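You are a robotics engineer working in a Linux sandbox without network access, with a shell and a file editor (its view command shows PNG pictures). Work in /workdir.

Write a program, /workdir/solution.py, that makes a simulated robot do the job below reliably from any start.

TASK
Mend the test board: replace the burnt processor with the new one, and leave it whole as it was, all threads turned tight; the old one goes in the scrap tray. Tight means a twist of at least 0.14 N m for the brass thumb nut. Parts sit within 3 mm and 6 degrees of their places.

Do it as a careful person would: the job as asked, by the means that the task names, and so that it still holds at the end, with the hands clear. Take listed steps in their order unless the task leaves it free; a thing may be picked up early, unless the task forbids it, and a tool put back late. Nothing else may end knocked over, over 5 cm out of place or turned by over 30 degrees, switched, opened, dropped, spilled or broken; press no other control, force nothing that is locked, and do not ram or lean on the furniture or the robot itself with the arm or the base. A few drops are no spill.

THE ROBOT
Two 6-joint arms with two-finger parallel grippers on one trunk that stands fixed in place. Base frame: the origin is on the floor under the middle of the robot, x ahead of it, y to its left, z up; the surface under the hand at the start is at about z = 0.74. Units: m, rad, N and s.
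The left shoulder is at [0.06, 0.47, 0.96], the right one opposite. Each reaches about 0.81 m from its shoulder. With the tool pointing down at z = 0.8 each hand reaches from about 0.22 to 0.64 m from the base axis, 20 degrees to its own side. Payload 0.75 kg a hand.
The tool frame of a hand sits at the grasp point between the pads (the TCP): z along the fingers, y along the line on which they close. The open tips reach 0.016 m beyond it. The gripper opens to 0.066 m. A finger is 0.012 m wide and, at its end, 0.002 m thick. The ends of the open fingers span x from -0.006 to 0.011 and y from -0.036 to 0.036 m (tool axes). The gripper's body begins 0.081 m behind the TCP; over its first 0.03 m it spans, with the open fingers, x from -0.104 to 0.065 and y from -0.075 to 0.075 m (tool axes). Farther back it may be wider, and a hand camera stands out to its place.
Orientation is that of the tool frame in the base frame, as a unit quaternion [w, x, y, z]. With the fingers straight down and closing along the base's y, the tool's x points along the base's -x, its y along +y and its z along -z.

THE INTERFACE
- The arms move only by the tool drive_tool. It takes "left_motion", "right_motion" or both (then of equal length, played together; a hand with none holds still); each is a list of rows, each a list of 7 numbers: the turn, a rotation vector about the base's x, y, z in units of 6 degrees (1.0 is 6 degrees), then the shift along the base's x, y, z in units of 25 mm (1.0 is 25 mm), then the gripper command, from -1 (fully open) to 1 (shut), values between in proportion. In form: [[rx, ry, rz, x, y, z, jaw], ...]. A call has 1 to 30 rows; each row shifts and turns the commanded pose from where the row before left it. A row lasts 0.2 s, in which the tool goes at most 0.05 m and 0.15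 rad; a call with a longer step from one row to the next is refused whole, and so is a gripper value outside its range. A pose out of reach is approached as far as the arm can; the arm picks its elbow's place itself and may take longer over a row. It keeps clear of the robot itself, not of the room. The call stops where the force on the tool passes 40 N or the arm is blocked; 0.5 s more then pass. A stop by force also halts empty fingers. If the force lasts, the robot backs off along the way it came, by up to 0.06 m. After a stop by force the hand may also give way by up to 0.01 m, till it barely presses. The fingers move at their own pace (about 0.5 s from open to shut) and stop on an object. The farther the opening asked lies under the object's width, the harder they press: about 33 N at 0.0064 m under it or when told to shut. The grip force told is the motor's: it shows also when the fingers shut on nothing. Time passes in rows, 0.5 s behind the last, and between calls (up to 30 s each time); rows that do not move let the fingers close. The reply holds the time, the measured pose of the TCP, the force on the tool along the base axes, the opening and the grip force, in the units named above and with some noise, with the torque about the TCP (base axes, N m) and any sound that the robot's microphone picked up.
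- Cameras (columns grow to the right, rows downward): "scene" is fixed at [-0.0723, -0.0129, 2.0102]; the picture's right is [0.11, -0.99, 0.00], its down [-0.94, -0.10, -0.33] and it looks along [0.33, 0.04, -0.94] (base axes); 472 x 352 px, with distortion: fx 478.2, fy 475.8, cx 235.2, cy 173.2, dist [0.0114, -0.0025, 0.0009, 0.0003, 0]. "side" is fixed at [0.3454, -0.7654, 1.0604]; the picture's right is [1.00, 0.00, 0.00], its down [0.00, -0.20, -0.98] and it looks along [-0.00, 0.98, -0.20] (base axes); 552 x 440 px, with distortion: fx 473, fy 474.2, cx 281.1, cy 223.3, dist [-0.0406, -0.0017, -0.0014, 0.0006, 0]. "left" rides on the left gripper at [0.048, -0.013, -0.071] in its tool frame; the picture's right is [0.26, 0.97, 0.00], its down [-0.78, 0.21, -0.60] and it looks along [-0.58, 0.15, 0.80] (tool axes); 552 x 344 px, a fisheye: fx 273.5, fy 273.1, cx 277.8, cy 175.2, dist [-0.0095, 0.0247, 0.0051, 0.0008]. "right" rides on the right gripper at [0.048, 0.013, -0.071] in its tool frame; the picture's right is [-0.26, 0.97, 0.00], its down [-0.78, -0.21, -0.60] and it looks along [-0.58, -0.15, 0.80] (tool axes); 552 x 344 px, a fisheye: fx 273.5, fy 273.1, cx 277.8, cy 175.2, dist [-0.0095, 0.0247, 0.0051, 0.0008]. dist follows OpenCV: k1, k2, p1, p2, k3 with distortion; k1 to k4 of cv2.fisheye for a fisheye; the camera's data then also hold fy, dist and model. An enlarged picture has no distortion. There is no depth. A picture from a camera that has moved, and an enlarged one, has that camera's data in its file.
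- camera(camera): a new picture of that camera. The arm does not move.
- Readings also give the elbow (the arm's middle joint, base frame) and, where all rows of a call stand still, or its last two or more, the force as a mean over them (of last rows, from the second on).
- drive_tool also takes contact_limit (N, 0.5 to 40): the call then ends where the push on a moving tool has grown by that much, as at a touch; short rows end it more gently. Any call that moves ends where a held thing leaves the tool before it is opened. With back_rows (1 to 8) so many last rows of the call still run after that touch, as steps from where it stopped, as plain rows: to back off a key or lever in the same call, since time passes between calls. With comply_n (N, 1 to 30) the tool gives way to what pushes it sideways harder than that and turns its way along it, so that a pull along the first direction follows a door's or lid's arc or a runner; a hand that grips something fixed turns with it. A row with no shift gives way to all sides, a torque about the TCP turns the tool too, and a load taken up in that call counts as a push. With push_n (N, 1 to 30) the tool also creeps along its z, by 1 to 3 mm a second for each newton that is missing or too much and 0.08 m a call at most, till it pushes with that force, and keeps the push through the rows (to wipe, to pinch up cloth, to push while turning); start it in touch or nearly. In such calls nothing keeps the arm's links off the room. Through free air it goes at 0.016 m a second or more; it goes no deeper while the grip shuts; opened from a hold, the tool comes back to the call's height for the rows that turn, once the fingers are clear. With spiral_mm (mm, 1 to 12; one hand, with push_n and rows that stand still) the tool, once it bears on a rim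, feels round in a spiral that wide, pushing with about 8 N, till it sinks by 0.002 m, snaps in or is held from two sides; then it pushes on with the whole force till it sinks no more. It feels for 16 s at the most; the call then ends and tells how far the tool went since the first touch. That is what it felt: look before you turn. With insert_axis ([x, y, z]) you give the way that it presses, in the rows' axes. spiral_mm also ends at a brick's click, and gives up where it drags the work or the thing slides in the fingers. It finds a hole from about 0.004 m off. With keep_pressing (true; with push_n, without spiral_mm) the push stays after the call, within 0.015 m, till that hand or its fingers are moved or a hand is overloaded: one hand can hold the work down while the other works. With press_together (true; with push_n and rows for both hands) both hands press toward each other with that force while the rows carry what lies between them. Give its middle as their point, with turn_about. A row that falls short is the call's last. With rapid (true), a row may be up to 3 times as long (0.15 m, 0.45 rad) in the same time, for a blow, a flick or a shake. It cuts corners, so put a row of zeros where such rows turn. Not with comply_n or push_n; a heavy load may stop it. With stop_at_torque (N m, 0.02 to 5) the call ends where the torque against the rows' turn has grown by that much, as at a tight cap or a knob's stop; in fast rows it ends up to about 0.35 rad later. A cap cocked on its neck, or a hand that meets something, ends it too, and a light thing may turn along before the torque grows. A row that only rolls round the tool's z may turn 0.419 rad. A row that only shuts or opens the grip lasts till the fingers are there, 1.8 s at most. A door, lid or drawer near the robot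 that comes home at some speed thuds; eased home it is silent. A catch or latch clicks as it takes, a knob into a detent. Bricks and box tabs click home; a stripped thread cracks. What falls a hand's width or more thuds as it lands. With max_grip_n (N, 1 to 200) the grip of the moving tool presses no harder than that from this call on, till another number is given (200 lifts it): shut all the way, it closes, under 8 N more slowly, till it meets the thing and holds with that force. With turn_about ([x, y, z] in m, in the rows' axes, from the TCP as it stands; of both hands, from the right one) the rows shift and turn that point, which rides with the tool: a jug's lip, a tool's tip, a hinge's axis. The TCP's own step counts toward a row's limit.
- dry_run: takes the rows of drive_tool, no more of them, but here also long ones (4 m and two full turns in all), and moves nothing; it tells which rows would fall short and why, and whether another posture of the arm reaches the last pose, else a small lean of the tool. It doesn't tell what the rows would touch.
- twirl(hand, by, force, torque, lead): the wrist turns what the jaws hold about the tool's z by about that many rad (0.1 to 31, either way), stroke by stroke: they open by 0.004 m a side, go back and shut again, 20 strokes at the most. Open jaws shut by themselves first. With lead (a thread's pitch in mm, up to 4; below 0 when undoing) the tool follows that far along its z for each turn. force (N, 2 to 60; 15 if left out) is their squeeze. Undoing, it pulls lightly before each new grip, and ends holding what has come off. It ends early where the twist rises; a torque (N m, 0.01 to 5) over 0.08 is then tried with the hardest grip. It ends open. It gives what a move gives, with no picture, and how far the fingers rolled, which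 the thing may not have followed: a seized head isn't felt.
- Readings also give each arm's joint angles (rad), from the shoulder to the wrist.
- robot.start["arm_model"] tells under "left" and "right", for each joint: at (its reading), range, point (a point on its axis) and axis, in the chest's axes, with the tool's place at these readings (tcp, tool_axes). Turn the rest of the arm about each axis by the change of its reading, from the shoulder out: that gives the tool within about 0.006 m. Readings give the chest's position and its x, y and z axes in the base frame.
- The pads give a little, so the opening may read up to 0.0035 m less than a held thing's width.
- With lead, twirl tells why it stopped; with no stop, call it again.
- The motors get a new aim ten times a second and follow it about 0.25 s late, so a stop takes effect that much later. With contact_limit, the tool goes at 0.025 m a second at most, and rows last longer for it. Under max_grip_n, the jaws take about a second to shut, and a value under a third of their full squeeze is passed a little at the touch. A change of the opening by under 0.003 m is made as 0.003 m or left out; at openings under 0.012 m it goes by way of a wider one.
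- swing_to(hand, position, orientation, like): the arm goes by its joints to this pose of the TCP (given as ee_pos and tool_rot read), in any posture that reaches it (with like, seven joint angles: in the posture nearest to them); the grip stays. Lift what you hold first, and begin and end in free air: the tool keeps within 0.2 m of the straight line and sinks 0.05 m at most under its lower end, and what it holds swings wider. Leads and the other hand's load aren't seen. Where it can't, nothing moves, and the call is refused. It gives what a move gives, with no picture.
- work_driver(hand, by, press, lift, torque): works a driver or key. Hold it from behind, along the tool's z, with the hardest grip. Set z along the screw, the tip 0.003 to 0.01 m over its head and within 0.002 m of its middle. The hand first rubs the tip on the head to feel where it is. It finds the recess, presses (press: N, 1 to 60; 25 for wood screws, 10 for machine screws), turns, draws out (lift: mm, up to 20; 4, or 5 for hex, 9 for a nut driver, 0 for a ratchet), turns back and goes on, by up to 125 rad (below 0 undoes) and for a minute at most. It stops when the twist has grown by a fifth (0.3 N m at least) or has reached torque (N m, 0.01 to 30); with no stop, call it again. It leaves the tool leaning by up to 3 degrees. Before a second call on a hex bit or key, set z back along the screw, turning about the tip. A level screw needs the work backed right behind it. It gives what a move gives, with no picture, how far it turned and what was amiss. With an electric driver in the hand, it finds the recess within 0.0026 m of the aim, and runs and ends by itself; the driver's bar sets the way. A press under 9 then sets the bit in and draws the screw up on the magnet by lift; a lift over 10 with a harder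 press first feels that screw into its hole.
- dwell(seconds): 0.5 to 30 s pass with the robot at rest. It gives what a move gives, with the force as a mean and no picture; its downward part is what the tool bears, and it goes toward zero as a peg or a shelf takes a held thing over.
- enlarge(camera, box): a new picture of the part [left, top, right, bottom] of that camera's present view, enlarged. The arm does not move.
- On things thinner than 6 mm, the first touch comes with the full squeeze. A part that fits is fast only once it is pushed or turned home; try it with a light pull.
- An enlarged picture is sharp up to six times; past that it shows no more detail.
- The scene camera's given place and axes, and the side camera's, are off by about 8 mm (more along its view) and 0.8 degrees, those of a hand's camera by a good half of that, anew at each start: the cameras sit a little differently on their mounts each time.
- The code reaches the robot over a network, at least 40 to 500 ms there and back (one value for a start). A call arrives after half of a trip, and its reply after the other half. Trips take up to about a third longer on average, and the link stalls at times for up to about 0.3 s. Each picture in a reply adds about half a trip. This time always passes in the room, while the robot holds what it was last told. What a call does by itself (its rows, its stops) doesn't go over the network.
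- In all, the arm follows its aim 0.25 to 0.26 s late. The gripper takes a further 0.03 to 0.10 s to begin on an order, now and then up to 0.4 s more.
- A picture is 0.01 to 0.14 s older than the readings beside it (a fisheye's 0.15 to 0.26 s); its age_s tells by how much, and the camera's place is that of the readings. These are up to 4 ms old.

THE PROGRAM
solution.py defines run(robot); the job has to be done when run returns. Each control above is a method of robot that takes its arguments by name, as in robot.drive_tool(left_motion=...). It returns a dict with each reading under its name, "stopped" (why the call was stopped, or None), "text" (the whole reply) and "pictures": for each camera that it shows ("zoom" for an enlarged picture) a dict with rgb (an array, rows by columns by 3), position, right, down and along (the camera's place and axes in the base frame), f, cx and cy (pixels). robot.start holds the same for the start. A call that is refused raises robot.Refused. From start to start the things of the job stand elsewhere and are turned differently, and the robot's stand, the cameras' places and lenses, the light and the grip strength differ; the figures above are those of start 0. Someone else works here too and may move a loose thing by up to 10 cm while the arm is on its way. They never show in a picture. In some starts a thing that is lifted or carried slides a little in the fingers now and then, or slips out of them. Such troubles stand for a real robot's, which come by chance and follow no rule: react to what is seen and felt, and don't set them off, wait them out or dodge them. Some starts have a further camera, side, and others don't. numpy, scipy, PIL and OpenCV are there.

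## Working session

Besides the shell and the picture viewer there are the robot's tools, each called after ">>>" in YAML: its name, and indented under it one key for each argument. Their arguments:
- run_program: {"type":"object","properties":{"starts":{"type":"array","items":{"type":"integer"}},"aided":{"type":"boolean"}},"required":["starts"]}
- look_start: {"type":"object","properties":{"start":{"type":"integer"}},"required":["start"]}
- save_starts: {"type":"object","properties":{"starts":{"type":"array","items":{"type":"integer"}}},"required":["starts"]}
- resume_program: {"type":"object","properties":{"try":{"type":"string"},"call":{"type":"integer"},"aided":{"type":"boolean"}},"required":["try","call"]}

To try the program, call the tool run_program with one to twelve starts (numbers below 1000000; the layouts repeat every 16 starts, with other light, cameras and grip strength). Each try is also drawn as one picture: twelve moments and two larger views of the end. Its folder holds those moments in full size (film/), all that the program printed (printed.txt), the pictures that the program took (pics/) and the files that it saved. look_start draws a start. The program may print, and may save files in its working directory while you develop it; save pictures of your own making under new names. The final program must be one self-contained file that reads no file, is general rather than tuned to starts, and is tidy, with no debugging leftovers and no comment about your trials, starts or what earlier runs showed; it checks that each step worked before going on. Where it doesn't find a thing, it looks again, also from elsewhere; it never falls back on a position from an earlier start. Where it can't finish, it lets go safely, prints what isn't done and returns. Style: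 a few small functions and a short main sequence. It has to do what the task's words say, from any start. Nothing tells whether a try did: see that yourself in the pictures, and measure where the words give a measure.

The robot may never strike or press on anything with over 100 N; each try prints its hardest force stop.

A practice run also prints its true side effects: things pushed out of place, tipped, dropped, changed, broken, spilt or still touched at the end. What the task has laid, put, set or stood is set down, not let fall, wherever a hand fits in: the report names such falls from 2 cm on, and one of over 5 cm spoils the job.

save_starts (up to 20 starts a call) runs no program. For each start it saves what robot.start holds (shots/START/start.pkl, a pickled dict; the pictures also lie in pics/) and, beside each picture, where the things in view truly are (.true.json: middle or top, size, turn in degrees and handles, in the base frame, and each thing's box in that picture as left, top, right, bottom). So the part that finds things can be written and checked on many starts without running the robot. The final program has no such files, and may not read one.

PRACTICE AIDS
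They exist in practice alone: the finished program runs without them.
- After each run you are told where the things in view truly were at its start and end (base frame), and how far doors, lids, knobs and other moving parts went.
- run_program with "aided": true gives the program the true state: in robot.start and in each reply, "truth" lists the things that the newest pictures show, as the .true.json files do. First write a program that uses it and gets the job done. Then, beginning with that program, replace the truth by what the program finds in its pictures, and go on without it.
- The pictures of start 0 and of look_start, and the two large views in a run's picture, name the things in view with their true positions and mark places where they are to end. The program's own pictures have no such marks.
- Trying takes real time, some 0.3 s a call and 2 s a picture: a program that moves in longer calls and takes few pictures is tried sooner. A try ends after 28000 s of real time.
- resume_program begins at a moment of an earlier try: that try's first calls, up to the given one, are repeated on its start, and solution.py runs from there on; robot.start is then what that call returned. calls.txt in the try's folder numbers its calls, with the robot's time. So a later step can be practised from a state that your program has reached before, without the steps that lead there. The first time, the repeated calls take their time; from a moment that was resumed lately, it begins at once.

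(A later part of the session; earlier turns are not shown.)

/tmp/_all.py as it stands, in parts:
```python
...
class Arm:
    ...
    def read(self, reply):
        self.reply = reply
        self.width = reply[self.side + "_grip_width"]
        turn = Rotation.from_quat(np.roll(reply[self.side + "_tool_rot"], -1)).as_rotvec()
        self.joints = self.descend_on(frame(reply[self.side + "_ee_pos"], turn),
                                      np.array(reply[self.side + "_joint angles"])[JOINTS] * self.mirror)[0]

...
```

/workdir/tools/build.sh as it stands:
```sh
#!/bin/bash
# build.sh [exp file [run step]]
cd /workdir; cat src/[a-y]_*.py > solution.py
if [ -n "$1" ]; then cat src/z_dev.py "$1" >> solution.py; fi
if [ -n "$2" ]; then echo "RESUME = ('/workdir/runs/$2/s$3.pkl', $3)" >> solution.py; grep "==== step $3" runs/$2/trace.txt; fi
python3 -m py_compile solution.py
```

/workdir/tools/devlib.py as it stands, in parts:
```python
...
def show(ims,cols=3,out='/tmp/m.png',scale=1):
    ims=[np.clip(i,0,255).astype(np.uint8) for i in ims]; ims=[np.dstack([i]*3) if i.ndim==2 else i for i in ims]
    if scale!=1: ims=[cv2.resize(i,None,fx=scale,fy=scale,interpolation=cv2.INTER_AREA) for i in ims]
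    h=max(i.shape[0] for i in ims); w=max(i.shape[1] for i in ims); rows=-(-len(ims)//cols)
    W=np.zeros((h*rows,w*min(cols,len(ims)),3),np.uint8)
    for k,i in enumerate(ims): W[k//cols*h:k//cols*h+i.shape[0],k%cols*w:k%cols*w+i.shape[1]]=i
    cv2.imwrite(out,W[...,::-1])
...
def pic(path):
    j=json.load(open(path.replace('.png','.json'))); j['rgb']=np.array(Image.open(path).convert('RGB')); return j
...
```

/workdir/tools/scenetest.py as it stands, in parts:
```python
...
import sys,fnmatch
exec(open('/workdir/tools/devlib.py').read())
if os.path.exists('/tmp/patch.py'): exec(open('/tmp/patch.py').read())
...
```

```bash
cd /workdir && cat src/f_job.py
```

```text
# ---------------------------------------------------------------- the job

TILES = [upright(x, y, TABLE) for y in (-0.2, 0, 0.2, -0.4) for x in (-0.13, 0.03)]
MAT = grid(upright(-0.04, 0, TABLE), 0.36, 1.5 * MM)
ATTEMPTS = 10


class Job:
    def __init__(self, robot):
        self.robot = robot
        self.bench = Bench(robot)
        self.hands = [Hand(robot, side, self.bench) for side in ("left", "right")]
        self.tray = Tray("scrap tray", TILES[1])
        self.nuts = [Nut(name, stud, self.tray) for name, stud in zip(("left nut", "right nut"), STUDS)]
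        self.block = Block("finned block", SEAT)
        self.bar = Bar("clamp bar", SEAT @ SLOT)
        self.burnt = Chip("burnt processor", SOCKET, burnt=True)
        self.fresh = Chip("new processor", TILES[0], burnt=False)
        self.block_place = self.spare = None
        self.bench.parts = [*self.nuts, self.block, self.burnt, self.fresh, self.tray]

    def take_stock(self):
        for hand in self.hands:
            hand.swing(hand.lead(hand.solve(hand.resting_place())))
        self.bench.map_board()
        self.find(self.fresh)
        self.find(self.tray)
        offset = self.use(self.nearest_hand(STUDS[0])).error[6:9].copy()
        self.bench.base = nudged(self.bench.base, offset)
        for hand in self.hands:
            hand.error[6:9] -= offset * hand.ready
        self.block_place = self.set_aside(self.block, [self.nearest_hand(SEAT)], (-0.14, 0.04))

    def clear_view(self, but=None):
        for hand in self.hands:
            if hand is not but and apart(hand.pose(), hand.resting_place()) > 0.03:
                hand.rise()
                hand.travel(hand.resting_place())

    def nearest_hand(self, pose):
        """In a near tie it is the hand of that side of the board, which leans clear of the block."""
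        return min(self.hands, key=lambda hand: hand.distance(pose[:3, 3]) - 0.1 * hand.sign * pose[1, 3])

    def other(self, hand):
        return self.hands[hand is self.hands[0]]

    def use(self, hand):
        self.clear_view(but=hand)
        if not hand.ready:
            hand.calibrate()
        return hand

    def look_from_afar(self, tile):
        self.clear_view()
        return self.bench.zoom(carry(tile, cuboid(0.28, 0.28, 0, 0)))

    def look_by_hand(self, tile):
        hand = self.use(self.nearest_hand(tile))
        hand.hover(downward(*tile[:2, 3], 0, np.pi) @ frame((-0.04, 0, 0)), 0.95)
        return hand.snap(hand.box_round(carry(tile, cylinder(0.16, 0, 0))))

    def sightings(self, part, look, tile):
        """Where a look at a tile shows the part, nearest first, apart from the other nut and from known decoys."""
        view = look(tile)
        others = part.decoys + [nut.ground() for nut in self.nuts if isinstance(part, Nut) and nut is not part]
        others = [at_height(other, tile[2, 3], (view.pose - other)[:3, 3]) for other in others]
        return sorted((pose for pose in part.sight(view, grid(tile, 0.14, 0.5 * MM)) if self.bench.bears(pose)
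                       and all(apart(part.ground(pose), other) > 0.018 for other in others)),
                      key=lambda pose: apart(part.ground(pose), tile))

    def guesses(self, part, look):
        """Where the part may be, and within what distance: at its last place, or wherever something like it shows."""
        yield part.ground(), 6 * MM
        for tile in (at_height(part.ground(), TABLE), *TILES):
            for pose in self.sightings(part, look, tile):
                yield part.ground(pose), 0.02

    def find(self, part):
        """Look for a part with the fixed camera, then with the hands, until it shows in the middle of a picture."""
        if isinstance(part, Nut):
            self.find(self.tray)
        for look in (self.look_from_afar, self.look_by_hand):
            for place, within in self.guesses(part, look):
                seen = self.sightings(part, look, place)
                if seen and apart(part.ground(seen[0]), place) < within:
                    part.pose = seen[0]
                    return
        part.decoys.clear()
        raise Trouble(f"the {part.name} is nowhere to be seen")

    def survey(self):
        """How much bare mat there is round each place."""
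        self.clear_view()
        room = free_room(self.bench.zoom(MAT[::480, ::480].reshape(-1, 3)), MAT)
        return np.where(MAT[..., 0] < 0.1, room, 0)

    def best_place(self, room, outline, hands, near):
        """The place where all points of an outline lie on bare mat, within reach of these hands, and its worth."""
        margin = np.min([np.roll(room, -np.rint(point / (1.5 * MM)).astype(int), (0, 1)) for point in outline], 0)
        beyond = np.max([abs(hand.distance(MAT) - 0.425) for hand in hands], 0) - 0.145
        worth = np.minimum(margin, 0.03) - 0.04 * norm(MAT[..., :2] - near, axis=-1) - 0.5 * np.maximum(beyond, 0)
        worth[(margin < 0.008) | (beyond > 0.05) | (MAT[..., 0] > 0.02)] = -np.inf
        worth[carry(inv(self.bench.base), MAT)[..., 0] < PLATFORM_FRONT + 0.085] = -np.inf
        return upright(*MAT.reshape(-1, 3)[worth.argmax()]), worth.max()

    def set_aside(self, part, hands, near):
        """Choose where a part goes to wait, or when something goes wrong; nuts leave room for the block."""
        room = self.survey()
        if isinstance(part, Nut):
            room = np.minimum(room, norm((MAT - self.block_place[:3, 3]) * (1, 0.6, 0), axis=-1) - 0.045)
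        self.spare, worth = self.best_place(room, part.outline, hands, near)
        if worth == -np.inf:
            raise Trouble(f"there is no room for the {part.name}")
        return self.spare

    def turning_place(self, nut, hand):
        """A hand, this one if it may be, and a place on the mat where it can lean both ways over a nut."""
        room = self.survey()
        mat = cv2.convexHull(MAT[room > 0][:, :2].astype(np.float32))
        spots = sorted(MAT[::14, ::14][room[::14, ::14] > 0.025], key=lambda spot: norm(spot - nut.pose[:3, 3]))
        for hand, spot, yaw in product((hand, self.other(hand)), spots, np.arange(0, 360, 15) * DEG):
            place = upright(*spot, yaw)
            ends = carry(place, [[0.15, 0, 0], [-0.11, 0, 0]])[:, :2].tolist()
            if all(cv2.pointPolygonTest(mat, end, False) > 0 for end in ends) and all(
                    hand.at_ease(nut.tipped(place, tipping) @ nut.grip(53 * DEG), nut.opening)
                    for tipping in np.radians([90, 6, 70, 45, 25])):
                return hand, place
        raise Trouble(f"there is no room to turn the {nut.name} over")

    def hand_over(self, part, taker):
        """Have the other hand lay a part on the mat where this one reaches it."""
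        giver = self.other(taker)
        place = self.set_aside(part, self.hands, part.pose[:2, 3])
        self.use(giver).pick(part, place)
        giver.park(part.laid(place))
        self.find(part)

    def fetch(self, part, hand, target):
        self.find(part)
        own, others = (arm.lean_for(part.pose @ part.grips[0]) for arm in (hand, self.other(hand)))
        if own > others + 2 * DEG or sum(part.misses.values()) % 4 == 3 and others < 15 * DEG:
            self.hand_over(part, hand)
        self.spare = part.ground()
        if on_board(part.pose) or isinstance(part, Chip):
            self.set_aside(part, [hand], part.pose[:2, 3])
        self.use(hand).pick(part, target)

    def find_nut(self, nut, stud):
        """Near its stud, only a close look tells whether a nut is on it."""
        self.find(nut)
        if apart(nut.pose, stud) < 0.07:
            hand = self.use(self.nearest_hand(stud))
            hand.spot(nut, hand.rolled(downward(*nut.ground()[:2, 3], HOVER), 0))

    def take_off_nut(self, nut, stud):
        self.find_nut(nut, stud)
        hand = self.nearest_hand(nut.pose)
        place = self.set_aside(nut, [hand], (-0.04, 2.25 * stud[1, 3]))
        if on_stud(nut.pose):
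            self.use(hand).reach_for(nut, stud, -STROKE)
            hand.unscrew(nut)
        elif on_board(nut.pose):
            self.use(hand).pick(nut, place)
        if hand.part:
            hand.park(nut.laid(place))

    def take_off_block(self):
        self.find(self.block)
        if on_board(self.block.pose):
            hand = self.nearest_hand(SEAT)
            place = self.set_aside(self.block, [hand], self.block_place[:2, 3])
            self.use(hand).pick(self.block, place)
            hand.park(place)

    def scrap_chip(self):
        self.find(self.tray)
        self.find(self.burnt)
        if apart(self.burnt.pose, self.tray.pose) < 0.035:
            return
        hand = self.nearest_hand(self.burnt.pose)
        if hand.distance(self.tray.pose[:3, 3]) > 0.68:
            hand = self.nearest_hand(self.tray.pose)

        def place():
            middle = upright(*self.tray.pose[:2, 3], TRAY_FLOOR, wrapped(yaw_of(self.tray.pose), np.pi / 2))
            return nudged(middle, -0.012 * hand.outward(middle))

        self.fetch(self.burnt, hand, place())
        hand.carry_to(place())
        self.tray.pose = hand.examine(self.tray, self.tray.pose, (6, 6, 3), (1, 1, 3))
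        hand.park(place(), TRAY_FLOOR)
        self.find(self.tray)
        self.find(self.burnt)
        if apart(self.burnt.pose, self.tray.pose) > 0.035:
            raise Trouble("the burnt processor is not in the tray")

    def fit_chip(self):
        hand = self.nearest_hand(SOCKET)
        self.fetch(self.fresh, hand, SOCKET)
        hand.carry_to(SOCKET)
        hand.line_up(SOCKET, SOCKET[2, 3] + 11 * MM)
        hand.set_down(SOCKET, SOCKET[2, 3])
        hand.locate()
        self.fresh.pose = hand.examine(self.fresh, SOCKET, (2, 2, 2), (4, 4, 3))
        check_place(self.fresh, SOCKET, 1.3 * MM, 2.2 * DEG)

    def fit_block(self):
        """Thread the bar on its studs first, then shift the block along it into its guides."""
        hand = self.nearest_hand(SEAT)
        self.fetch(self.block, hand, SEAT)
        hand.lift()
        hand.check_hold()
        slid = self.bar.slide(hand.view_of(self.bar, self.block.pose @ SLOT, 0.02), self.block.pose @ SLOT)
        threading = SEAT @ upright(0, -slid, 0)
        hand.carry_to(threading)
        hand.line_up(threading, SEAT[2, 3] + 24 * MM)
        hand.lower(hand.resting(threading, SEAT[2, 3] + 11 * MM), 0, self.block)
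        if abs(slid) > 1.5 * MM:
            hand.line_up(SEAT, SEAT[2, 3] + 11 * MM)
        hand.set_down(SEAT, SEAT[2, 3])
        hand.locate()
        self.block.pose = hand.examine(self.block, SEAT)
        self.bar.pose = hand.examine(self.bar, SEAT @ SLOT, (0.5, 3, 6), (2, 0.3, 0.5))
        check_place(self.block, SEAT, 2 * MM, 2.5 * DEG)
        check_place(self.bar, SEAT @ SLOT, 3 * MM, 3 * DEG)

    def stand_up(self, nut, hand):
        """Put a fallen nut back on its foot: taken leaning one way and set down leaning the other, it turns a quarter."""
        hand, place = self.turning_place(nut, hand)
        self.fetch(nut, hand, nut.laid(place))
        self.spare = place
        hand.park(nut.laid(place))
        for tipping in np.arange(nut.tipping(), 0.1, -np.pi / 2):
            turned = nut.tipped(place, tipping - 84 * DEG)
            hand.pick(nut, turned, [nut.grip(tipping - 37 * DEG)])
            hand.park(turned)

    def fit_nut(self, nut, stud):
        """Run a nut down to just over the bar: tightened alone, it would tip the bar and the block."""
        hand = self.nearest_hand(stud)
        fallen = nut.tipping()
        self.find_nut(nut, stud)
        if (fallen or nut.tipping()) and not on_stud(nut.pose):
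            self.stand_up(nut, hand)
        if on_stud(nut.pose):
            self.use(hand).reach_for(nut, stud, STROKE)
            hand.close_on(nut)
            hand.comes_off(nut)
        else:
            self.fetch(nut, hand, stud)
            if nut.tipping():
                raise Trouble(f"the {nut.name} has fallen over")
        if hand.part:
            hand.carry_to(stud)
            hand.start_thread(stud)
        hand.screw_down(nut, BAR_TOP + 0.5 * MM)
        self.check_nut(hand, nut, stud)

    def tighten_nut(self, nut, stud):
        hand = self.use(self.nearest_hand(stud))
        hand.reach_for(nut, stud, STROKE)
        hand.screw_down(nut)
        self.check_nut(hand, nut, stud)

    def check_nut(self, hand, nut, stud):
        hand.locate()
        nut.pose = hand.examine(nut, stud, (0.5, 0.5, 4))
        check_place(nut, stud, 2.8 * MM, 5 * DEG)

    def recover(self):
        """Set down what is held, open the fingers and get clear."""
        for hand in self.hands:
            if hand.holds():
                hand.lift()
                here = hand.part.pose
                hand.convey(nudged(hand.pose(), np.r_[(self.spare - here)[:2, 3], 0]))
                hand.sink(raised(hand.pose(), TABLE - 0.015 - hand.lowest(hand.pose())))
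                hand.part.pose = level(hand.pose() @ hand.hold)
            if hand.pose()[2, 3] < HOVER - 0.01:
                hand.let_go()
                hand.settle()

    def persist(self, step, fresh=True):
        """Try a step again and again, each time from a safe state; tells whether it worked."""
        for attempt in range(ATTEMPTS):
            try:
                if attempt or not fresh:
                    self.recover()
                step()
                return True
            except Exception as trouble:
                print("Trouble:", trouble)
        return False

    def steps(self):
        left, right = zip(self.nuts, STUDS)
        return [("find the parts", self.take_stock),
                ("take off the left nut", lambda: self.take_off_nut(*left)),
                ("take off the right nut", lambda: self.take_off_nut(*right)),
                ("take off the finned block with its bar", self.take_off_block),
                ("put the burnt processor in the scrap tray", self.scrap_chip),
                ("fit the new processor", self.fit_chip),
                ("fit the finned block with its bar", self.fit_block),
                ("fit the left nut", lambda: self.fit_nut(*left)),
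                ("fit the right nut", lambda: self.fit_nut(*right)),
                ("tighten the right nut", lambda: self.tighten_nut(*right)),
                ("tighten the left nut", lambda: self.tighten_nut(*left)),
                ("check that the right nut is still tight", lambda: self.tighten_nut(*right)),
                ("take the hands away", self.clear_view)]


def check_place(part, goal, shift, tilt):
    if norm(gap(goal, part.pose)[3:]) > shift or tilt_of(part.pose) > tilt:
        raise Trouble(f"the {part.name} does not sit in its place")


def run(robot):
    job = Job(robot)
    steps = job.steps()
    while steps and job.persist(steps[0][1]):
        steps.pop(0)
    if steps:
        job.persist(job.clear_view, fresh=False)
        print("Not done:", "; ".join(name for name, _ in steps))
```

```bash
cd /workdir && cat tools/devlib.py | head -70; for s in 403 409; do ls runs/067_start$s/pics | grep png | awk 'NR%12==0' | tr '\n' ' '; echo; grep -n "left the tool" runs/067_start$s/calls.txt | cut -c1-200; done; sed -n 1,3p runs/067_start403/calls.txt | cut -c1-250
```

```text
import glob,pickle,json,os
_src=''.join(open(f).read() for f in sorted(glob.glob('/workdir/src/[a-y]_*.py')))
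exec(compile(_src,'/tmp/_all.py','exec')); open('/tmp/_all.py','w').write(_src)
np.set_printoptions(precision=2,suppress=True,linewidth=200)
def show(ims,cols=3,out='/tmp/m.png',scale=1):
    ims=[np.clip(i,0,255).astype(np.uint8) for i in ims]; ims=[np.dstack([i]*3) if i.ndim==2 else i for i in ims]
    if scale!=1: ims=[cv2.resize(i,None,fx=scale,fy=scale,interpolation=cv2.INTER_AREA) for i in ims]
    h=max(i.shape[0] for i in ims); w=max(i.shape[1] for i in ims); rows=-(-len(ims)//cols)
    W=np.zeros((h*rows,w*min(cols,len(ims)),3),np.uint8)
    for k,i in enumerate(ims): W[k//cols*h:k//cols*h+i.shape[0],k%cols*w:k%cols*w+i.shape[1]]=i
    cv2.imwrite(out,W[...,::-1])
from PIL import Image
def pic(path):
    j=json.load(open(path.replace('.png','.json'))); j['rgb']=np.array(Image.open(path).convert('RGB')); return j
def state(path):
    d=pickle.load(open(path,'rb')); bench=Bench.__new__(Bench); bench.__dict__.update(d['bench']); arms={}
    for s in ('left','right'):
        a=Arm.__new__(Arm); a.__dict__.update(d[s]); a.bench=bench; arms[s]=a
    return bench,arms,d
def pnp(view,known,start):
    view.pose=start
    for reach in (40,8,3):
        pairs=match_print(view,known,reach)
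        if pairs is None: return None
        P=view.pose
        f=least_squares(lambda x: softened((view.project(pairs[0],nudged(P,x[3:],x[:3]))-pairs[1]).ravel(),.5),np.zeros(6),x_scale=.01)
        view.pose=nudged(P,f.x[3:],f.x[:3])
    return view.pose,len(pairs[0]),np.sqrt((f.fun**2).mean())
def mkview(d):
    v=View.__new__(View); v.__dict__.update(d); v.rgb=v.rgb.astype(np.float32); return v
def data(pat,tag):
    out=[]
    for f in sorted(glob.glob(f'/workdir/runs/{pat}/data.pkl')):
        d=pickle.load(open(f,'rb'))
        for e in d['D']:
            if e['tag']==tag: e['view']=mkview(e['view']); e['run']=f.split('/')[-2]; e['start_truth']=d['truth']; out.append(e)
    return out
class _Rob: pass
def load_job(path):
    class U(pickle.Unpickler):
        def persistent_load(s, i): return None
    d = U(open(path, 'rb')).load(); made = {}
    def build(o):
        if isinstance(o, list): return [build(v) for v in o]
        if isinstance(o, dict) and '__c' in o:
            if id(o) not in made:
                c = globals()[o['__c']]; made[id(o)] = x = c.__new__(c); x.__dict__.update({k: build(v) for k, v in o.items() if k != '__c'})
            return made[id(o)]
        return o
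    job = build(d["job"]); job.bench.parts = [*job.nuts, job.block, job.burnt, job.fresh, job.tray]
    for p in job.bench.parts: p.misses = Counter(); p.decoys = []
    return job
def scene_view(job, path):
    v = View(pic(path)); v.pose = job.bench.shift @ v.pose; return v
class Done(BaseException): pass
class Replay:
    """Returns a run's logged replies in order."""
    class Refused(Exception): pass
    def __init__(s, run, n, until=1e9):
        s.log = pickle.load(open(f'/workdir/runs/{run}/log.pkl', 'rb')); s.until = until
        files = [f for f in sorted(glob.glob(f'/workdir/runs/{run}/pics/*.png'), key=lambda f: int(f.split('/')[-1].split('_')[0])) if '/000_' not in f]
        shots = [e[0] for e in s.log if e[1] in ('camera', 'enlarge')]
        s.files = dict(zip(shots, files[-len(shots):])); s.by = {e[0]: e for e in s.log}; s.n = n
    def __getattr__(s, name):
        def call(**kw):
            s.n += 1
            if s.n > s.until or s.n not in s.by: raise Done()
            n, was, _, r = s.by[s.n]; assert was == name, (n, was, name)
            if n in s.files: r = dict(r, pictures={'zoom' if name == 'enlarge' else kw['camera']: pic(s.files[n])})
            return r
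010_zoom.png 046_left.png 1008_zoom.png 1034_zoom.png 1053_zoom.png 1091_zoom.png 1114_zoom.png 1143_zoom.png 1179_zoom.png 193_zoom.png 241_zoom.png 326_left.png 389_left.png 451_zoom.png 493_zoom.png 523_zoom.png 561_zoom.png 587_zoom.png 614_zoom.png 650_zoom.png 667_zoom.png 707_zoom.png 736_zoom.png 755_zoom.png 793_zoom.png 816_zoom.png 852_zoom.png 884_zoom.png 900_zoom.png 938_zoom.png 964_zoom.png 993_zoom.png 
010_zoom.png 042_zoom.png 088_zoom.png 1023_zoom.png 1051_zoom.png 1079_zoom.png 1102_zoom.png 1129_zoom.png 1165_zoom.png 180_zoom.png 229_zoom.png 307_left.png 376_left.png 425_zoom.png 477_zoom.png 506_zoom.png 545_zoom.png 571_zoom.png 597_zoom.png 633_zoom.png 650_zoom.png 689_left.png 721_zoom.png 736_zoom.png 773_zoom.png 799_zoom.png 827_zoom.png 863_zoom.png 880_zoom.png 914_zoom.png 945_zoom.png 965_zoom.png 
1 1.5 s swing_to
2 3.7 s swing_to
3 3.9 s camera
```

```bash
cd /workdir && for s in 403 409; do echo == $s; awk '{print $1,$4}' runs/067_start$s/calls.txt | awk '$1>400 && $1<520' | awk '{printf "%s:%s ",$1,substr($2,1,3)}'; echo; ls runs/067_start$s/pics | grep png | sort -n | awk -F_ '$1>430 && $1<560' | tr '\n' ' '; echo; done; head -5 runs/067_start403/printed.txt
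```

```text
== 403
401:dri 402:dri 403:swi 404:enl 405:enl 406:enl 407:enl 408:dri 409:swi 410:dwe 411:cam 412:enl 413:enl 414:dri 415:swi 416:dri 417:dwe 418:cam 419:enl 420:dri 421:dri 422:dri 423:dri 424:dri 425:dri 426:dri 427:dri 428:dri 429:dri 430:dri 431:dri 432:dri 433:enl 434:dri 435:swi 436:dri 437:dri 438:swi 439:dri 440:dri 441:swi 442:enl 443:enl 444:enl 445:enl 446:enl 447:enl 448:enl 449:enl 450:enl 451:enl 452:enl 453:dri 454:dri 455:swi 456:dwe 457:enl 458:enl 459:dri 460:swi 461:dwe 462:enl 463:enl 464:dri 465:dri 466:swi 467:dri 468:swi 469:dri 470:enl 471:dri 472:enl 473:dri 474:swi 475:dwe 476:enl 477:dri 478:swi 479:dwe 480:enl 481:dri 482:swi 483:dwe 484:enl 485:cam 486:dri 487:swi 488:dwe 489:enl 490:enl 491:dri 492:swi 493:dwe 494:enl 495:enl 496:dri 497:swi 498:dri 499:dri 500:swi 501:dwe 502:enl 503:enl 504:dri 505:swi 506:dwe 507:enl 508:enl 509:dri 510:swi 511:dwe 512:enl 513:enl 514:dri 515:swi 516:dwe 517:enl 518:enl 519:dri 
431_zoom.png 432_zoom.png 434_zoom.png 448_zoom.png 449_zoom.png 450_zoom.png 451_zoom.png 455_left.png 456_zoom.png 457_zoom.png 463_left.png 464_zoom.png 478_zoom.png 488_zoom.png 489_zoom.png 490_zoom.png 491_zoom.png 492_zoom.png 493_zoom.png 494_zoom.png 495_zoom.png 496_zoom.png 497_zoom.png 498_zoom.png 503_zoom.png 504_zoom.png 508_zoom.png 509_zoom.png 517_zoom.png 519_zoom.png 523_zoom.png 527_zoom.png 531_zoom.png 532_right.png 537_zoom.png 538_zoom.png 542_zoom.png 543_zoom.png 550_zoom.png 551_zoom.png 555_zoom.png 556_zoom.png 
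== 409
401:dri 402:dri 403:dri 404:dri 405:dri 406:dri 407:dri 408:dri 409:dri 410:dri 411:dri 412:dri 413:dri 414:dri 415:dri 416:dri 417:dri 418:dri 419:dri 420:dri 421:enl 422:dri 423:swi 424:dri 425:dri 426:swi 427:dri 428:dri 429:swi 430:enl 431:enl 432:enl 433:enl 434:enl 435:enl 436:enl 437:enl 438:enl 439:enl 440:enl 441:dri 442:dri 443:swi 444:dwe 445:enl 446:enl 447:dri 448:swi 449:dwe 450:enl 451:enl 452:dri 453:swi 454:dri 455:swi 456:dri 457:enl 458:dri 459:enl 460:dri 461:swi 462:dwe 463:enl 464:dri 465:swi 466:dwe 467:enl 468:dri 469:dri 470:swi 471:dwe 472:enl 473:cam 474:dri 475:swi 476:dwe 477:enl 478:enl 479:dri 480:swi 481:dwe 482:enl 483:enl 484:dri 485:swi 486:dri 487:dri 488:swi 489:dwe 490:cam 491:enl 492:dri 493:swi 494:dwe 495:enl 496:enl 497:dri 498:swi 499:dwe 500:enl 501:enl 502:dri 503:swi 504:dwe 505:enl 506:enl 507:dri 508:swi 509:dri 510:swi 511:dwe 512:enl 513:enl 514:dri 515:swi 516:dwe 517:enl 518:enl 519:dri 
431_zoom.png 436_left.png 437_zoom.png 462_zoom.png 472_zoom.png 473_zoom.png 474_zoom.png 475_zoom.png 476_zoom.png 477_zoom.png 478_zoom.png 479_zoom.png 480_zoom.png 481_zoom.png 482_zoom.png 487_zoom.png 488_zoom.png 492_zoom.png 493_zoom.png 500_zoom.png 502_zoom.png 506_zoom.png 510_zoom.png 515_zoom.png 516_right.png 521_zoom.png 522_zoom.png 526_zoom.png 527_zoom.png 534_left.png 535_zoom.png 540_zoom.png 541_zoom.png 545_zoom.png 546_zoom.png 550_zoom.png 551_zoom.png 557_zoom.png 558_zoom.png 
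Trouble: stopped in row 9 (left hand): the held thing left the tool; the commanded pose is now the measured one
Trouble: the burnt processor is nowhere to be seen
Trouble: the burnt processor is nowhere to be seen
Trouble: the burnt processor is nowhere to be seen
Trouble: the burnt processor is nowhere to be seen
```

```bash
cd /workdir && cat > tools/files.py <<'EOF'
import sys,glob
exec(open('/workdir/tools/devlib.py').read())
ims=[]; S=int(os.environ.get('S',330))
for a in sys.argv[1:]:
    if 'start' in a: run=a; continue
    fs=glob.glob(f'/workdir/runs/{run}/pics/*.png'); f=min(fs,key=lambda f:abs(int(f.split('/')[-1].split('_')[0])-int(a)))
    im=pic(f)['rgb']; im=cv2.resize(im,None,fx=S/max(im.shape),fy=S/max(im.shape),interpolation=cv2.INTER_AREA); cv2.putText(im,f.split('/')[-1][:-4],(3,14),0,.5,(0,255,0)); ims.append(im)
show(ims,int(os.environ.get('C',4)))
EOF
S=360 C=3 python3 tools/files.py 067_start403 464 478 489 067_start409 437 462 473
```

```text
(no output)
```

View /tmp/m.png

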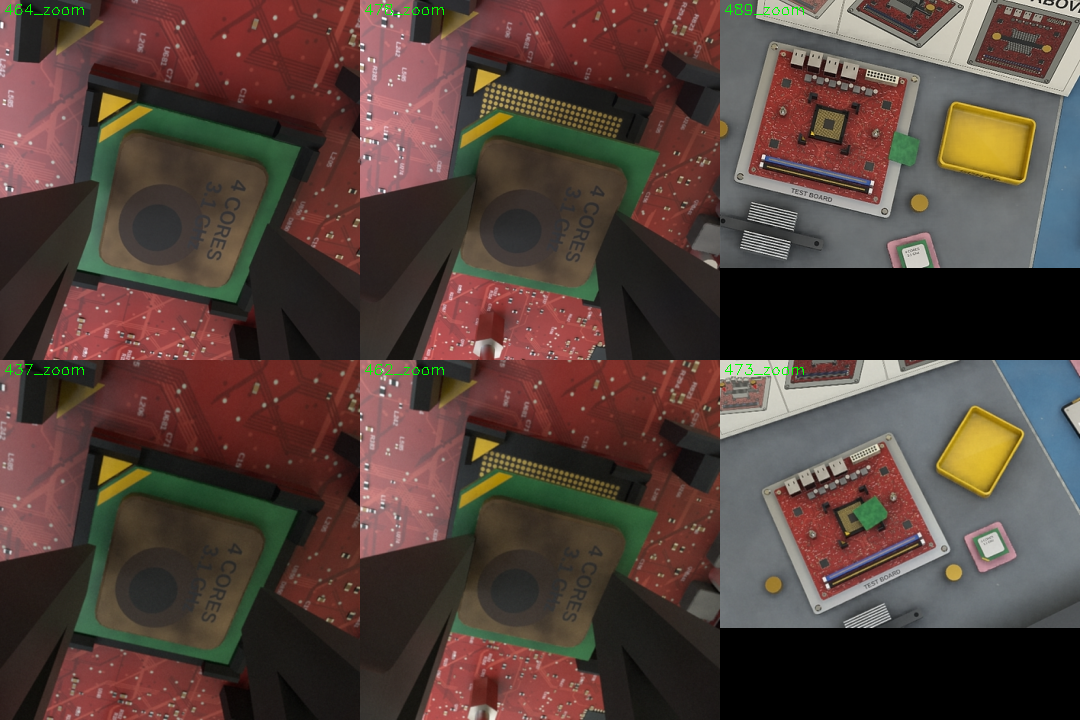

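```bash
cd /workdir && cat src/z_dev.py exp/full.py; cat tools/e.sh tools/t.sh; grep -l "left the tool" runs/0[3-6]*/printed.txt | wc -l
```

```text
# ======== DEV ONLY
import pickle, time, traceback, functools
np.set_printoptions(precision=1, suppress=True, linewidth=200)
LOG = []; TR = open('trace.txt', 'w'); VIEWS = []; R = [None]
def tr(*a): print(f'{R[0].n:4d}', *a, file=TR, flush=True)
class Spy:
    def __init__(s, robot):
        s._r = robot; s.start = robot.start; s.Refused = robot.Refused; s.n = 0; s.truth = {}; R[0] = s; s.note(robot.start)
    def note(s, r):
        for i, t in enumerate(r.get('truth') or []):
            if 'centre' in t: s.truth.setdefault(t['name'], []); s.truth[t['name']] = [u for u in r['truth'] if u['name'] == t['name']]
    def __getattr__(s, name):
        def call(**kw):
            r = getattr(s._r, name)(**kw); s.n += 1; s.note(r)
            extra = [f'{k}={v}' for k, v in r.items() if k not in ('text', 'truth', 'pictures', 'time', 'taken', 'stopped') and not k.startswith(('left_', 'right_', 'chest', 'left joints', 'right joints')) and 'times' not in k and not k.startswith(('stops so', 'stopped in'))]
            if r.get('stopped') or extra: tr(f'   !! [{name}] {str(r.get("stopped"))[:90]}', *extra)
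            LOG.append((s.n, name, kw, {k: v for k, v in r.items() if k != 'pictures'}))
            return r
        return call
def pp(p): return f'{(p[:3,3]-(0,0,TABLE))/MM} y{yaw_of(p)/DEG:.1f} t{tilt_of(p)/DEG:.1f}'
def true_of(name):
    T = R[0].truth; key = {'left nut': 'brass thumb nut', 'right nut': 'brass thumb nut', 'finned block': 'finned aluminium block', 'clamp bar': 'black clamp bar'}.get(name, name)
    if key not in T or not ORIGIN: return ''
    return ' T:' + ' '.join(f"({(t['centre'][0]-ORIGIN[0])/MM:.0f},{(t['centre'][1]-ORIGIN[1])/MM:.0f},{(t['foot_top_z'][0]-TABLE)/MM:.0f} y{t['yaw']+90:.0f} t{t['tilt']})" for t in T[key])
ORIGIN = []
def wrap(cls, name, after):
    f = getattr(cls, name)
    @functools.wraps(f)
    def g(self, *a, **k):
        try: r = f(self, *a, **k)
        except Trouble as t: tr(f'   xx {name}: {t}'); raise
        txt = after(self, r, *a, **k)
        if txt: tr(f'{name}:', txt)
        return r
    setattr(cls, name, g)
def st(h): return f'{h.side[0]} {pp(h.pose())} F{np.array(h.reply[h.side + "_force"])} w{h.width/MM:.1f} g{h.reply[h.side + "_grasp_force"]}'
def _fit(s, r, view, pose, *a):
    VIEWS.append(dict(n=R[0].n, name=s.name, view={**view.__dict__, 'rgb': view.rgb.clip(0, 255).astype(np.uint8)}, guess=pose, args=a, pose=r[0], match=r[1]))
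wrap(Part, 'fit', _fit)
def _best(s, r, part, guesses, *a):
    L = [e for e in VIEWS if e['n'] == R[0].n]; e = [e for e in L if e['pose'] is r][0]
    VIEWS[-len(L):] = [dict(e, guess=guesses[0])]
    return f"{part.name} {pp(r)} d{gap(r, guesses[0])[3:]/MM} m{e['match']:.2f} of {len(L)}" + true_of(part.name)
_best_fit = Hand.best_fit
def best_fit(s, part, guesses, *a):
    try: r = _best_fit(s, part, guesses, *a)
    except Trouble: tr('fit: FAIL', _best(s, max((e for e in VIEWS if e['n'] == R[0].n), key=lambda e: e['match'])['pose'], part, guesses)); raise
    tr('fit:', _best(s, r, part, guesses)); return r
Hand.best_fit = best_fit
wrap(Arm, 'locate', lambda s, r: None if r else 'FAILED')
_trim = Arm.trim
def trim(s, goal, *a):
    n = R[0].n; g = s.pose(s.solve(goal)); _trim(s, goal, *a)
    if R[0].n - n > 6: tr(f'trim: {R[0].n - n} calls, miss {gap(s.pose(), g)[3:]/MM}')
Arm.trim = trim
wrap(Arm, 'calibrate', lambda s, r: f'{s.side} {s.error[:6]/DEG} {s.error[6:12]/MM}')
wrap(Arm, 'roll', lambda s, r, *a, **k: f'q{s.joints[5]:.2f} lag {(s.joints[5]-s.aim[5])*1000:.0f} T{s.reply[s.side + "_torque"][2]} z{(s.pose()[2,3]-TABLE)/MM:.1f} w{s.width/MM:.1f}' if s.opening == 0 else None)
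wrap(Hand, 'lower', lambda s, r, goal, *a: st(s) + f' off {gap(s.pose(), goal)[3:]/MM}')
wrap(Arm, 'drive', lambda s, r, *a, **k: SINK and SINK.append((s.pose()[:3, 3] - at_height(SINK[0], s.pose()[2, 3], WAY[0])[:3, 3] * (1, 1, 0) - SINK[0][:3, 3] * (0, 0, 1)) / MM)); WAY = [UP]
SINK = []; _sink = Arm.sink
def sink(s, goal, *a):
    WAY[0] = a[0] if a else UP; SINK[:] = [goal]; _sink(s, goal, *a); tr('sink:', *[f'{p[0]:.1f},{p[1]:.1f},{p[2]:.1f}' for p in SINK[1:]], f'F{s.reply[s.side + "_force"][2]}'); SINK[:] = []
Arm.sink = sink
wrap(Hand, 'close_on', lambda s, r, *a: st(s))
wrap(Hand, 'comes_off', lambda s, r, n: f'{r} ' + st(s))
wrap(Hand, 'check_hold', lambda s, r: f'{s.hold[:3,3]/MM} tilt {s.hold[:2,2]/DEG}')
wrap(Bar, 'slide', lambda s, r, v, p: f'{r/MM:.1f} at {pp(p)}' + true_of('clamp bar'))
wrap(Job, 'find', lambda s, r, p, *a: f'{p.name} {pp(p.pose)}' + true_of(p.name))
wrap(Job, 'set_aside', lambda s, r, p, *a: f'{p.name} {pp(r)}')
wrap(Job, 'turning_place', lambda s, r, *a: f'{r[0].side} {pp(r[1])}')
wrap(Hand, 'regrip', lambda s, r, n, a: f'z{(n.pose[2,3]-TABLE)/MM:.2f}')
def save_state(job, k):
    import copy
    def strip(o): return {k: v for k, v in o.__dict__.items() if k != 'robot'}
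    class P(pickle.Pickler):
        def persistent_id(s, o): return 'robot' if o is R[0] else None
        def reducer_override(s, o):
            if type(o).__name__ in CLASSES: return (dict, ((('__c', type(o).__name__),),), None, None, iter(o.__dict__.items()))
            return NotImplemented
    P(open(f's{k}.pkl', 'wb')).dump(dict(job=job, origin=list(ORIGIN), n=R[0].n))
CLASSES = ('Job', 'Hand', 'Bench', 'View', 'Nut', 'Block', 'Chip', 'Tray', 'Bar')
def load_state(path):
    class U(pickle.Unpickler):
        def persistent_load(s, i): return R[0]
    d = U(open(path, 'rb')).load(); made = {}
    def build(o):
        if isinstance(o, list): return [build(v) for v in o]
        if isinstance(o, dict) and '__c' in o:
            if id(o) not in made:
                c = globals()[o['__c']]; made[id(o)] = x = c.__new__(c); x.__dict__.update({k: build(v) for k, v in o.items() if k != '__c'})
            return made[id(o)]
        return o
    ORIGIN[:] = d['origin']; R[0].n = d['n']; job = build(d['job']); fresh = Job.__new__(Job); job.robot = R[0]
    for h in job.hands:
        if not hasattr(h, 'mirror'): h.mirror = m = np.array([h.sign, 1, 1, h.sign, 1, h.sign]); h.zero = h.zero * m; h.axes = h.axes * m[:, None]; h.joints = h.joints * m; h.aim = h.aim * m; h.last_seen = h.last_seen * m; h.error[:6] *= m
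    job.bench.parts = [*job.nuts, job.block, job.burnt, job.fresh, job.tray]
    for p in job.bench.parts: p.misses = Counter(); p.decoys = []
    if not hasattr(job, 'bar'): job.bar = Bar('clamp bar', SEAT @ SLOT); job.spare = None
    return job
def side_look(bench, p, half=0.05, start=0):
    v = View(pickle.load(open('/workdir/shots/%d/start.pkl' % start, 'rb'))['pictures']['side']); v.pose = bench.base @ v.pose
    R[0].enlarge(camera='side', box=v.box_round(np.array(p) + cuboid(2*half, 0, -half*.8, half*.8)))
import builtins
def print(*a, **k):
    if a[0] == 'Trouble:':
        tr('#### RECOVER', str(a[1])[:100])
        if not isinstance(a[1], Trouble): tr(traceback.format_exc()); builtins.print('BUG', repr(a[1])[:100])
    else: builtins.print(*a, **k)
real_run = run
def run(robot):
    robot = Spy(robot)
    if 'finned aluminium block' in robot.truth and robot.start['time'] < 1: ORIGIN[:] = robot.truth['finned aluminium block'][0]['centre']
    try: experiment(robot)
    except Exception as e: tr(traceback.format_exc()); print('FAILED', repr(e)[:200])
    finally: pickle.dump(LOG, open('log.pkl', 'wb')); pickle.dump(VIEWS, open('views.pkl', 'wb'))
RESUME = None
def experiment(robot):
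    job, first = (load_state(RESUME[0]), RESUME[1]) if RESUME else (Job(robot), 0)
    for k, (_, step) in list(enumerate(job.steps()))[first:]:
        if k: save_state(job, k)
        tr(f'==== step {k}')
        if not job.persist(step): return print('FAILED at', k)
    print('DONE')
#!/bin/bash
# e.sh run: drops and troubles
for r in /workdir/runs/$1*; do echo "== ${r##*/}"; grep "====\|####" $r/trace.txt | sed 's/#### //; s/RECOVER/!/; s/processor//; s/  */ /g; s/==== step/s/; s/\[ /[/; s/\.[0-9]*//g; s/DROP/D/; s/the //g' | grep -v "! test drop" | cut -c1-${2:-130} | awk '/ s [0-9]+$/{s=$3; next} {k=$0; sub(/^ *[0-9]+ /,"",k); if (k==last) {printf "+"; next}; last=k; printf "\ns%s%s", s, $0}'; echo; done
#!/bin/bash
# t.sh run [from step] [to step] [hide pattern]: trace without rolls
cat /workdir/runs/$1*/trace.txt | grep -v '^ *File\|^    [a-z~^]\|^      [ a-z~^]' | awk -v a=${2:-0} -v b=${3:-99} '/==== step/{k=$4} k>=a && k<b' | grep -v "${4:-roll:}"
10
```

```bash
cd /workdir && cat exp/drops.py | head -80; sed -n 1,12p runs/066_start268/trace.txt | cut -c1-200
```

```text
RESUME = None
RATE = {'processor': 0.7, 'nut': 0.45, 'block': 0.6}
SPAN = {'processor': 0.30, 'nut': 0.20, 'block': 0.28}
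MOST = 1
import random
PLAN = {}
_drive = Arm.drive
def drive(s, aims):
    part = getattr(s, 'part', None)
    if part and s.opening == 0:
        key, kind = (STEP[0], part.name), part.name.split()[-1]
        if key not in PLAN: PLAN[key] = [RND.uniform(0, SPAN[kind]) for _ in range(MOST) if RND.random() < RATE.get(kind, 0)]
        at = s.chain(s.aim)[0]
        for i, aim in enumerate(aims):
            if not PLAN[key]: break
            p = s.chain(aim)[0]; PLAN[key][0] -= norm((p - at)[:3, 3]); at = p
            if PLAN[key][0] < 0:
                PLAN[key].pop(0)
                if i: _drive(s, aims[:i])
                was = s.pose() @ s.hold
                s.opening = min(s.width + 0.006, OPEN); _drive(s, aims[i:i + 2]); s.robot.dwell(seconds=1.0); s.opening = 0; _drive(s, [s.aim])
                tr(f'#### DROP {part.name} from {pp(was)} w{s.width/MM:.0f}', true_of(part.name), true_of('clamp bar') if kind == 'block' else '')
                s.settle(); raise Trouble('test drop')
    return _drive(s, aims)
Arm.drive = drive
STEP = [0]; LAST = 9
def experiment(robot):
    global RND
    RND = random.Random(int(robot.start['left_ee_pos'][0] * 1e4) + int(robot.start['right_force'][0] * 10))
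    job, first = (load_state(RESUME[0]), RESUME[1]) if RESUME else (Job(robot), 0)
    for k, (_, step) in list(enumerate(job.steps()))[first:LAST]:
        if k: save_state(job, k)
        tr(f'==== step {k}'); STEP[0] = k
        if not job.persist(step): return print('FAILED at', k)
    print('DONE')
   0 ==== step 0
  11 find: new processor [ -87.3 -248.6    0. ] y-28.9 t0.0 T:(-89,-250,13 y-29 t0)
  12 find: scrap tray [  25.5 -200.     0. ] y-90.0 t0.0 T:(25,-200,0 y0 t0)
  32 calibrate: left [-0.2 -0.2  0.2 -0.  -0.1 -0.8] [-9.6 17.1 -0.1 -0.   0.2  0. ]
  35 set_aside: finned block [-154.    28.5    0. ] y-0.0 t0.0
  35 ==== step 1
  36 find: scrap tray [  25.5 -200.     0. ] y-90.0 t0.0 T:(25,-200,0 y0 t0)
  37 find: left nut [ 0.5 60.5 38. ] y-0.0 t0.0 T:(0,60,38 y0 t0) (0,-60,38 y0 t0)
  43 fit: left nut [ 0.4 60.2 38.2] y-0.3 t0.2 d[-0.9  0.3  0.2] m0.96 of 1 T:(0,60,38 y0 t0) (0,-60,38 y0 t0)
  46 set_aside: left nut [-40.  136.5   0. ] y-0.0 t0.0
  52 fit: left nut [ 0.  59.6 38.4] y-0.4 t0.5 d[-0.9 -1.3  0.2] m0.87 of 5 T:(0,60,38 y0 t0) (0,-60,38 y0 t0)
  58 fit: left nut [ 0.2 59.8 38.4] y-1.0 t0.2 d[ 0.1  0.2 -0. ] m0.92 of 1 T:(0,60,38 y0 t0) (0,-60,38 y0 t0)
```

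```bash
cd /workdir && grep -H -B3 -A6 "left the tool" runs/0[3-6]*/trace.txt | grep -v "roll:" | grep "!! \|find: .*\(processor\|nut\|block\)\|check_hold" | cut -c6-190 | head -70; tools/build.sh exp/full.py
```

```text
032_start0/trace.txt: 655    !! [drive_tool] stopped in row 3 (left hand): the held thing left the tool; the commanded pose is now the 
032_start0/trace.txt: 677    !! [drive_tool] stopped in row 3 (left hand): the held thing left the tool; the commanded pose is now the 
032_start0/trace.txt: 714    !! [drive_tool] stopped in row 3 (left hand): the held thing left the tool; the commanded pose is now the 
032_start0/trace.txt- 720    !! [drive_tool] stopped in row 12 (left hand): the force on the tool passed its limit at 55 N (the reading
032_start0/trace.txt- 723    !! [drive_tool] stopped in row 7 (left hand): the force on the tool passed its limit at 40 N (the readings
044_start10/trace.txt:1189    !! [drive_tool] stopped in row 9 (left hand): the held thing left the tool; the commanded pose is now the 
044_start10/trace.txt-1198 find: right nut [  1.4 -59.7  40.5] y-0.0 t0.0 T:(0,60,38 y261 t0) (0,-60,40 y-82 t0)
044_start10/trace.txt-1218 find: right nut [  1.4 -59.6  41.2] y0.9 t0.0 T:(0,60,38 y261 t0) (0,-60,40 y-82 t0)
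044_start10/trace.txt:1559    !! [drive_tool] stopped in row 2 (left hand): the held thing left the tool; the commanded pose is now the 
044_start10/trace.txt:1753    !! [drive_tool] stopped in row 2 (left hand): the held thing left the tool; the commanded pose is now the 
044_start10/trace.txt:1820    !! [drive_tool] stopped in row 2 (left hand): the held thing left the tool; the commanded pose is now the 
044_start10/trace.txt:1935    !! [drive_tool] stopped in row 2 (left hand): the held thing left the tool; the commanded pose is now the 
044_start10/trace.txt:1981    !! [drive_tool] stopped in row 7 (left hand): the held thing left the tool; the commanded pose is now the 
044_start10/trace.txt:2024    !! [drive_tool] stopped in row 2 (left hand): the held thing left the tool; the commanded pose is now the 
044_start4/trace.txt- 315 check_hold: [-0.2  0.1 27.8] tilt [ 0.5 -0.1]
044_start4/trace.txt: 316    !! [drive_tool] stopped in row 14 (left hand): the held thing left the tool; the commanded pose is now the
044_start4/trace.txt- 329 find: right nut [-144.5   60.8   21. ] y0.2 t180.0 T:(-118,139,0 y164 t0) (-144,62,0 y215 t180)
044_start4/trace.txt- 331 find: finned block [-0.5 -1.  23. ] y-0.0 t0.0 T:(0,0,23 y0 t0)
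044_start4/trace.txt- 408 check_hold: [ 1.9 -0.  17.3] tilt [-2.2 -0.4]
044_start4/trace.txt: 410    !! [swing_to] stopped (left hand): the held thing left the tool; the commanded pose is now the measured  stopped (left hand)=the held thing left the tool; t
044_start4/trace.txt- 411    xx check_hold: the burnt processor slipped from the fingers
044_start4/trace.txt- 421 find: burnt processor [  -7.6 -212.4    0. ] y-23.5 t0.0 T:(-8,-212,4 y-23 t0)
044_start4/trace.txt- 422 find: new processor [-111.8 -206.7    0. ] y-9.0 t0.0 T:(-113,-206,13 y-9 t0)
044_start6/trace.txt: 339    !! [drive_tool] stopped in row 12 (right hand): the held thing left the tool; the commanded pose is now th
044_start6/trace.txt- 348 find: right nut [  0.2 -59.5  39.5] y-0.0 t0.0 T:(-93,144,0 y164 t0) (0,-60,37 y175 t0)
044_start6/trace.txt: 388    !! [drive_tool] stopped in row 25 (right hand): the held thing left the tool; the commanded pose is now th
044_start6/trace.txt- 397 find: right nut [  0.5 -59.5  38.7] y-0.0 t0.0 T:(-93,144,0 y164 t0) (0,-60,37 y104 t0)
044_start6/trace.txt: 432    !! [drive_tool] stopped in row 5 (right hand): the held thing left the tool; the commanded pose is now the
044_start6/trace.txt- 442 find: right nut [  0.7 -59.5  38.6] y-0.0 t0.0 T:(-93,144,0 y164 t0) (0,-60,37 y193 t0)
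044_start6/trace.txt: 477    !! [drive_tool] stopped in row 26 (right hand): the held thing left the tool; the commanded pose is now th
044_start6/trace.txt- 486 find: right nut [  0.5 -59.5  39. ] y-0.0 t0.0 T:(-93,144,0 y164 t0) (0,-60,37 y104 t0)
044_start6/trace.txt: 526    !! [drive_tool] stopped in row 14 (right hand): the held thing left the tool; the commanded pose is now th
044_start6/trace.txt- 535 find: right nut [  1.3 -59.5  38.8] y-0.0 t0.0 T:(-93,144,0 y164 t0) (0,-60,38 y226 t0)
044_start6/trace.txt: 566    !! [drive_tool] stopped in row 25 (right hand): the held thing left the tool; the commanded pose is now th
045_start4/trace.txt:1046    !! [drive_tool] stopped in row 1 (left hand): the held thing left the tool; the commanded pose is now the 
046_start13/trace.txt: 335    !! [drive_tool] stopped in row 5 (left hand): the held thing left the tool; the commanded pose is now the 
046_start13/trace.txt- 343 find: finned block [-0.4  0.8 23.3] y0.3 t0.0 T:(0,0,23 y0 t0)
046_start3/trace.txt- 416 check_hold: [ 0.7  0.3 18.8] tilt [-0.1 -0.1]
046_start3/trace.txt: 417    !! [drive_tool] stopped in row 5 (left hand): the held thing left the tool; the commanded pose is now the 
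046_start3/trace.txt- 427 find: burnt processor [  21.3 -189.9    0. ] y-0.0 t0.0 T:(19,-190,4 y1 t0)
046_start3/trace.txt- 428 find: new processor [-135.5 -142.     0. ] y28.8 t0.0 T:(-139,-142,13 y29 t0)
046_start7/trace.txt- 549 check_hold: [ 4.2  0.3 18.3] tilt [-0.7  0.3]
046_start7/trace.txt: 550    !! [drive_tool] stopped in row 9 (left hand): the held thing left the tool; the commanded pose is now the 
046_start7/trace.txt- 559 find: new processor [-94.1 -65.6   0. ] y-5.0 t0.0 T:(-96,-64,0 y-4 t26)
047_start7/trace.txt- 540 check_hold: [ 4.2  0.2 18.1] tilt [-0.5  0.3]
047_start7/trace.txt: 541    !! [drive_tool] stopped in row 10 (left hand): the held thing left the tool; the commanded pose is now the
047_start7/trace.txt- 606 find: new processor [-107.6  -38.1    0. ] y15.9 t0.0 T:(-111,-39,0 y17 t7)
050_start13/trace.txt: 983    !! [drive_tool] stopped in row 2 (left hand): the held thing left the tool; the commanded pose is now the 
050_start33/trace.txt:1027    !! [drive_tool] stopped in row 2 (left hand): the held thing left the tool; the commanded pose is now the 
050_start34/trace.txt: 953    !! [drive_tool] stopped in row 2 (left hand): the held thing left the tool; the commanded pose is now the 
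050_start35/trace.txt:1206    !! [drive_tool] stopped in row 2 (left hand): the held thing left the tool; the commanded pose is now the 
050_start36/trace.txt: 792    !! [drive_tool] stopped in row 8 (left hand): the held thing left the tool; the commanded pose is now the 
050_start36/trace.txt- 801 find: right nut [-116.5 -119.6   10.8] y-13.4 t90.0 T:(0,60,38 y232 t0) (-105,-122,-1 y169 t90)
050_start36/trace.txt- 803 find: right nut [-116.5 -119.7   10.8] y-13.4 t90.0 T:(0,60,38 y232 t0) (-105,-122,-1 y169 t90)
050_start7/trace.txt- 448 check_hold: [ 1.9  0.2 18. ] tilt [0.  0.2]
050_start7/trace.txt: 449    !! [drive_tool] stopped in row 8 (left hand): the held thing left the tool; the commanded pose is now the 
050_start7/trace.txt- 499 find: new processor [-111.6  -74.8    0. ] y4.4 t0.0 T:(-112,-72,0 y4 t7)
051_start54/trace.txt- 349 check_hold: [ 2.9  0.4 32.6] tilt [-1.7 -1.7]
051_start54/trace.txt: 350    !! [drive_tool] stopped in row 11 (right hand): the held thing left the tool; the commanded pose is now th
051_start54/trace.txt- 359 find: finned block [-78.2  37.7   0. ] y-0.1 t0.0 T:(-110,37,0 y0 t16)
052_start70/trace.txt: 695    !! [drive_tool] stopped in row 7 (right hand): the held thing left the tool; the commanded pose is now the
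052_start70/trace.txt- 704 find: finned block [-79.3   3.1  44.4] y0.0 t0.0 T:(-94,7,0 y0 t29)
052_start70/trace.txt:1395    !! [drive_tool] stopped in row 5 (right hand): the held thing left the tool; the commanded pose is now the
052_start70/trace.txt-1403 find: finned block [-161.    36.6    0.2] y-1.3 t0.0 T:(-161,37,0 y0 t0)
052_start74/trace.txt- 742 check_hold: [ 2.2  0.  32.5] tilt [ 0.3 -0.1]
052_start74/trace.txt: 743    !! [drive_tool] stopped in row 1 (left hand): the held thing left the tool; the commanded pose is now the 
052_start74/trace.txt- 752 find: finned block [-163.3   47.     0. ] y-1.4 t0.0 T:(-163,46,0 y-1 t0)
052_start77/trace.txt: 561    !! [drive_tool] stopped in row 1 (left hand): the held thing left the tool; the commanded pose is now the 
052_start77/trace.txt- 569 find: finned block [ 0.3  0.7 23.4] y0.1 t0.0 T:(0,0,23 y0 t0)
054_start80/trace.txt- 498    xx check_hold: the finned block is not as it should be
```

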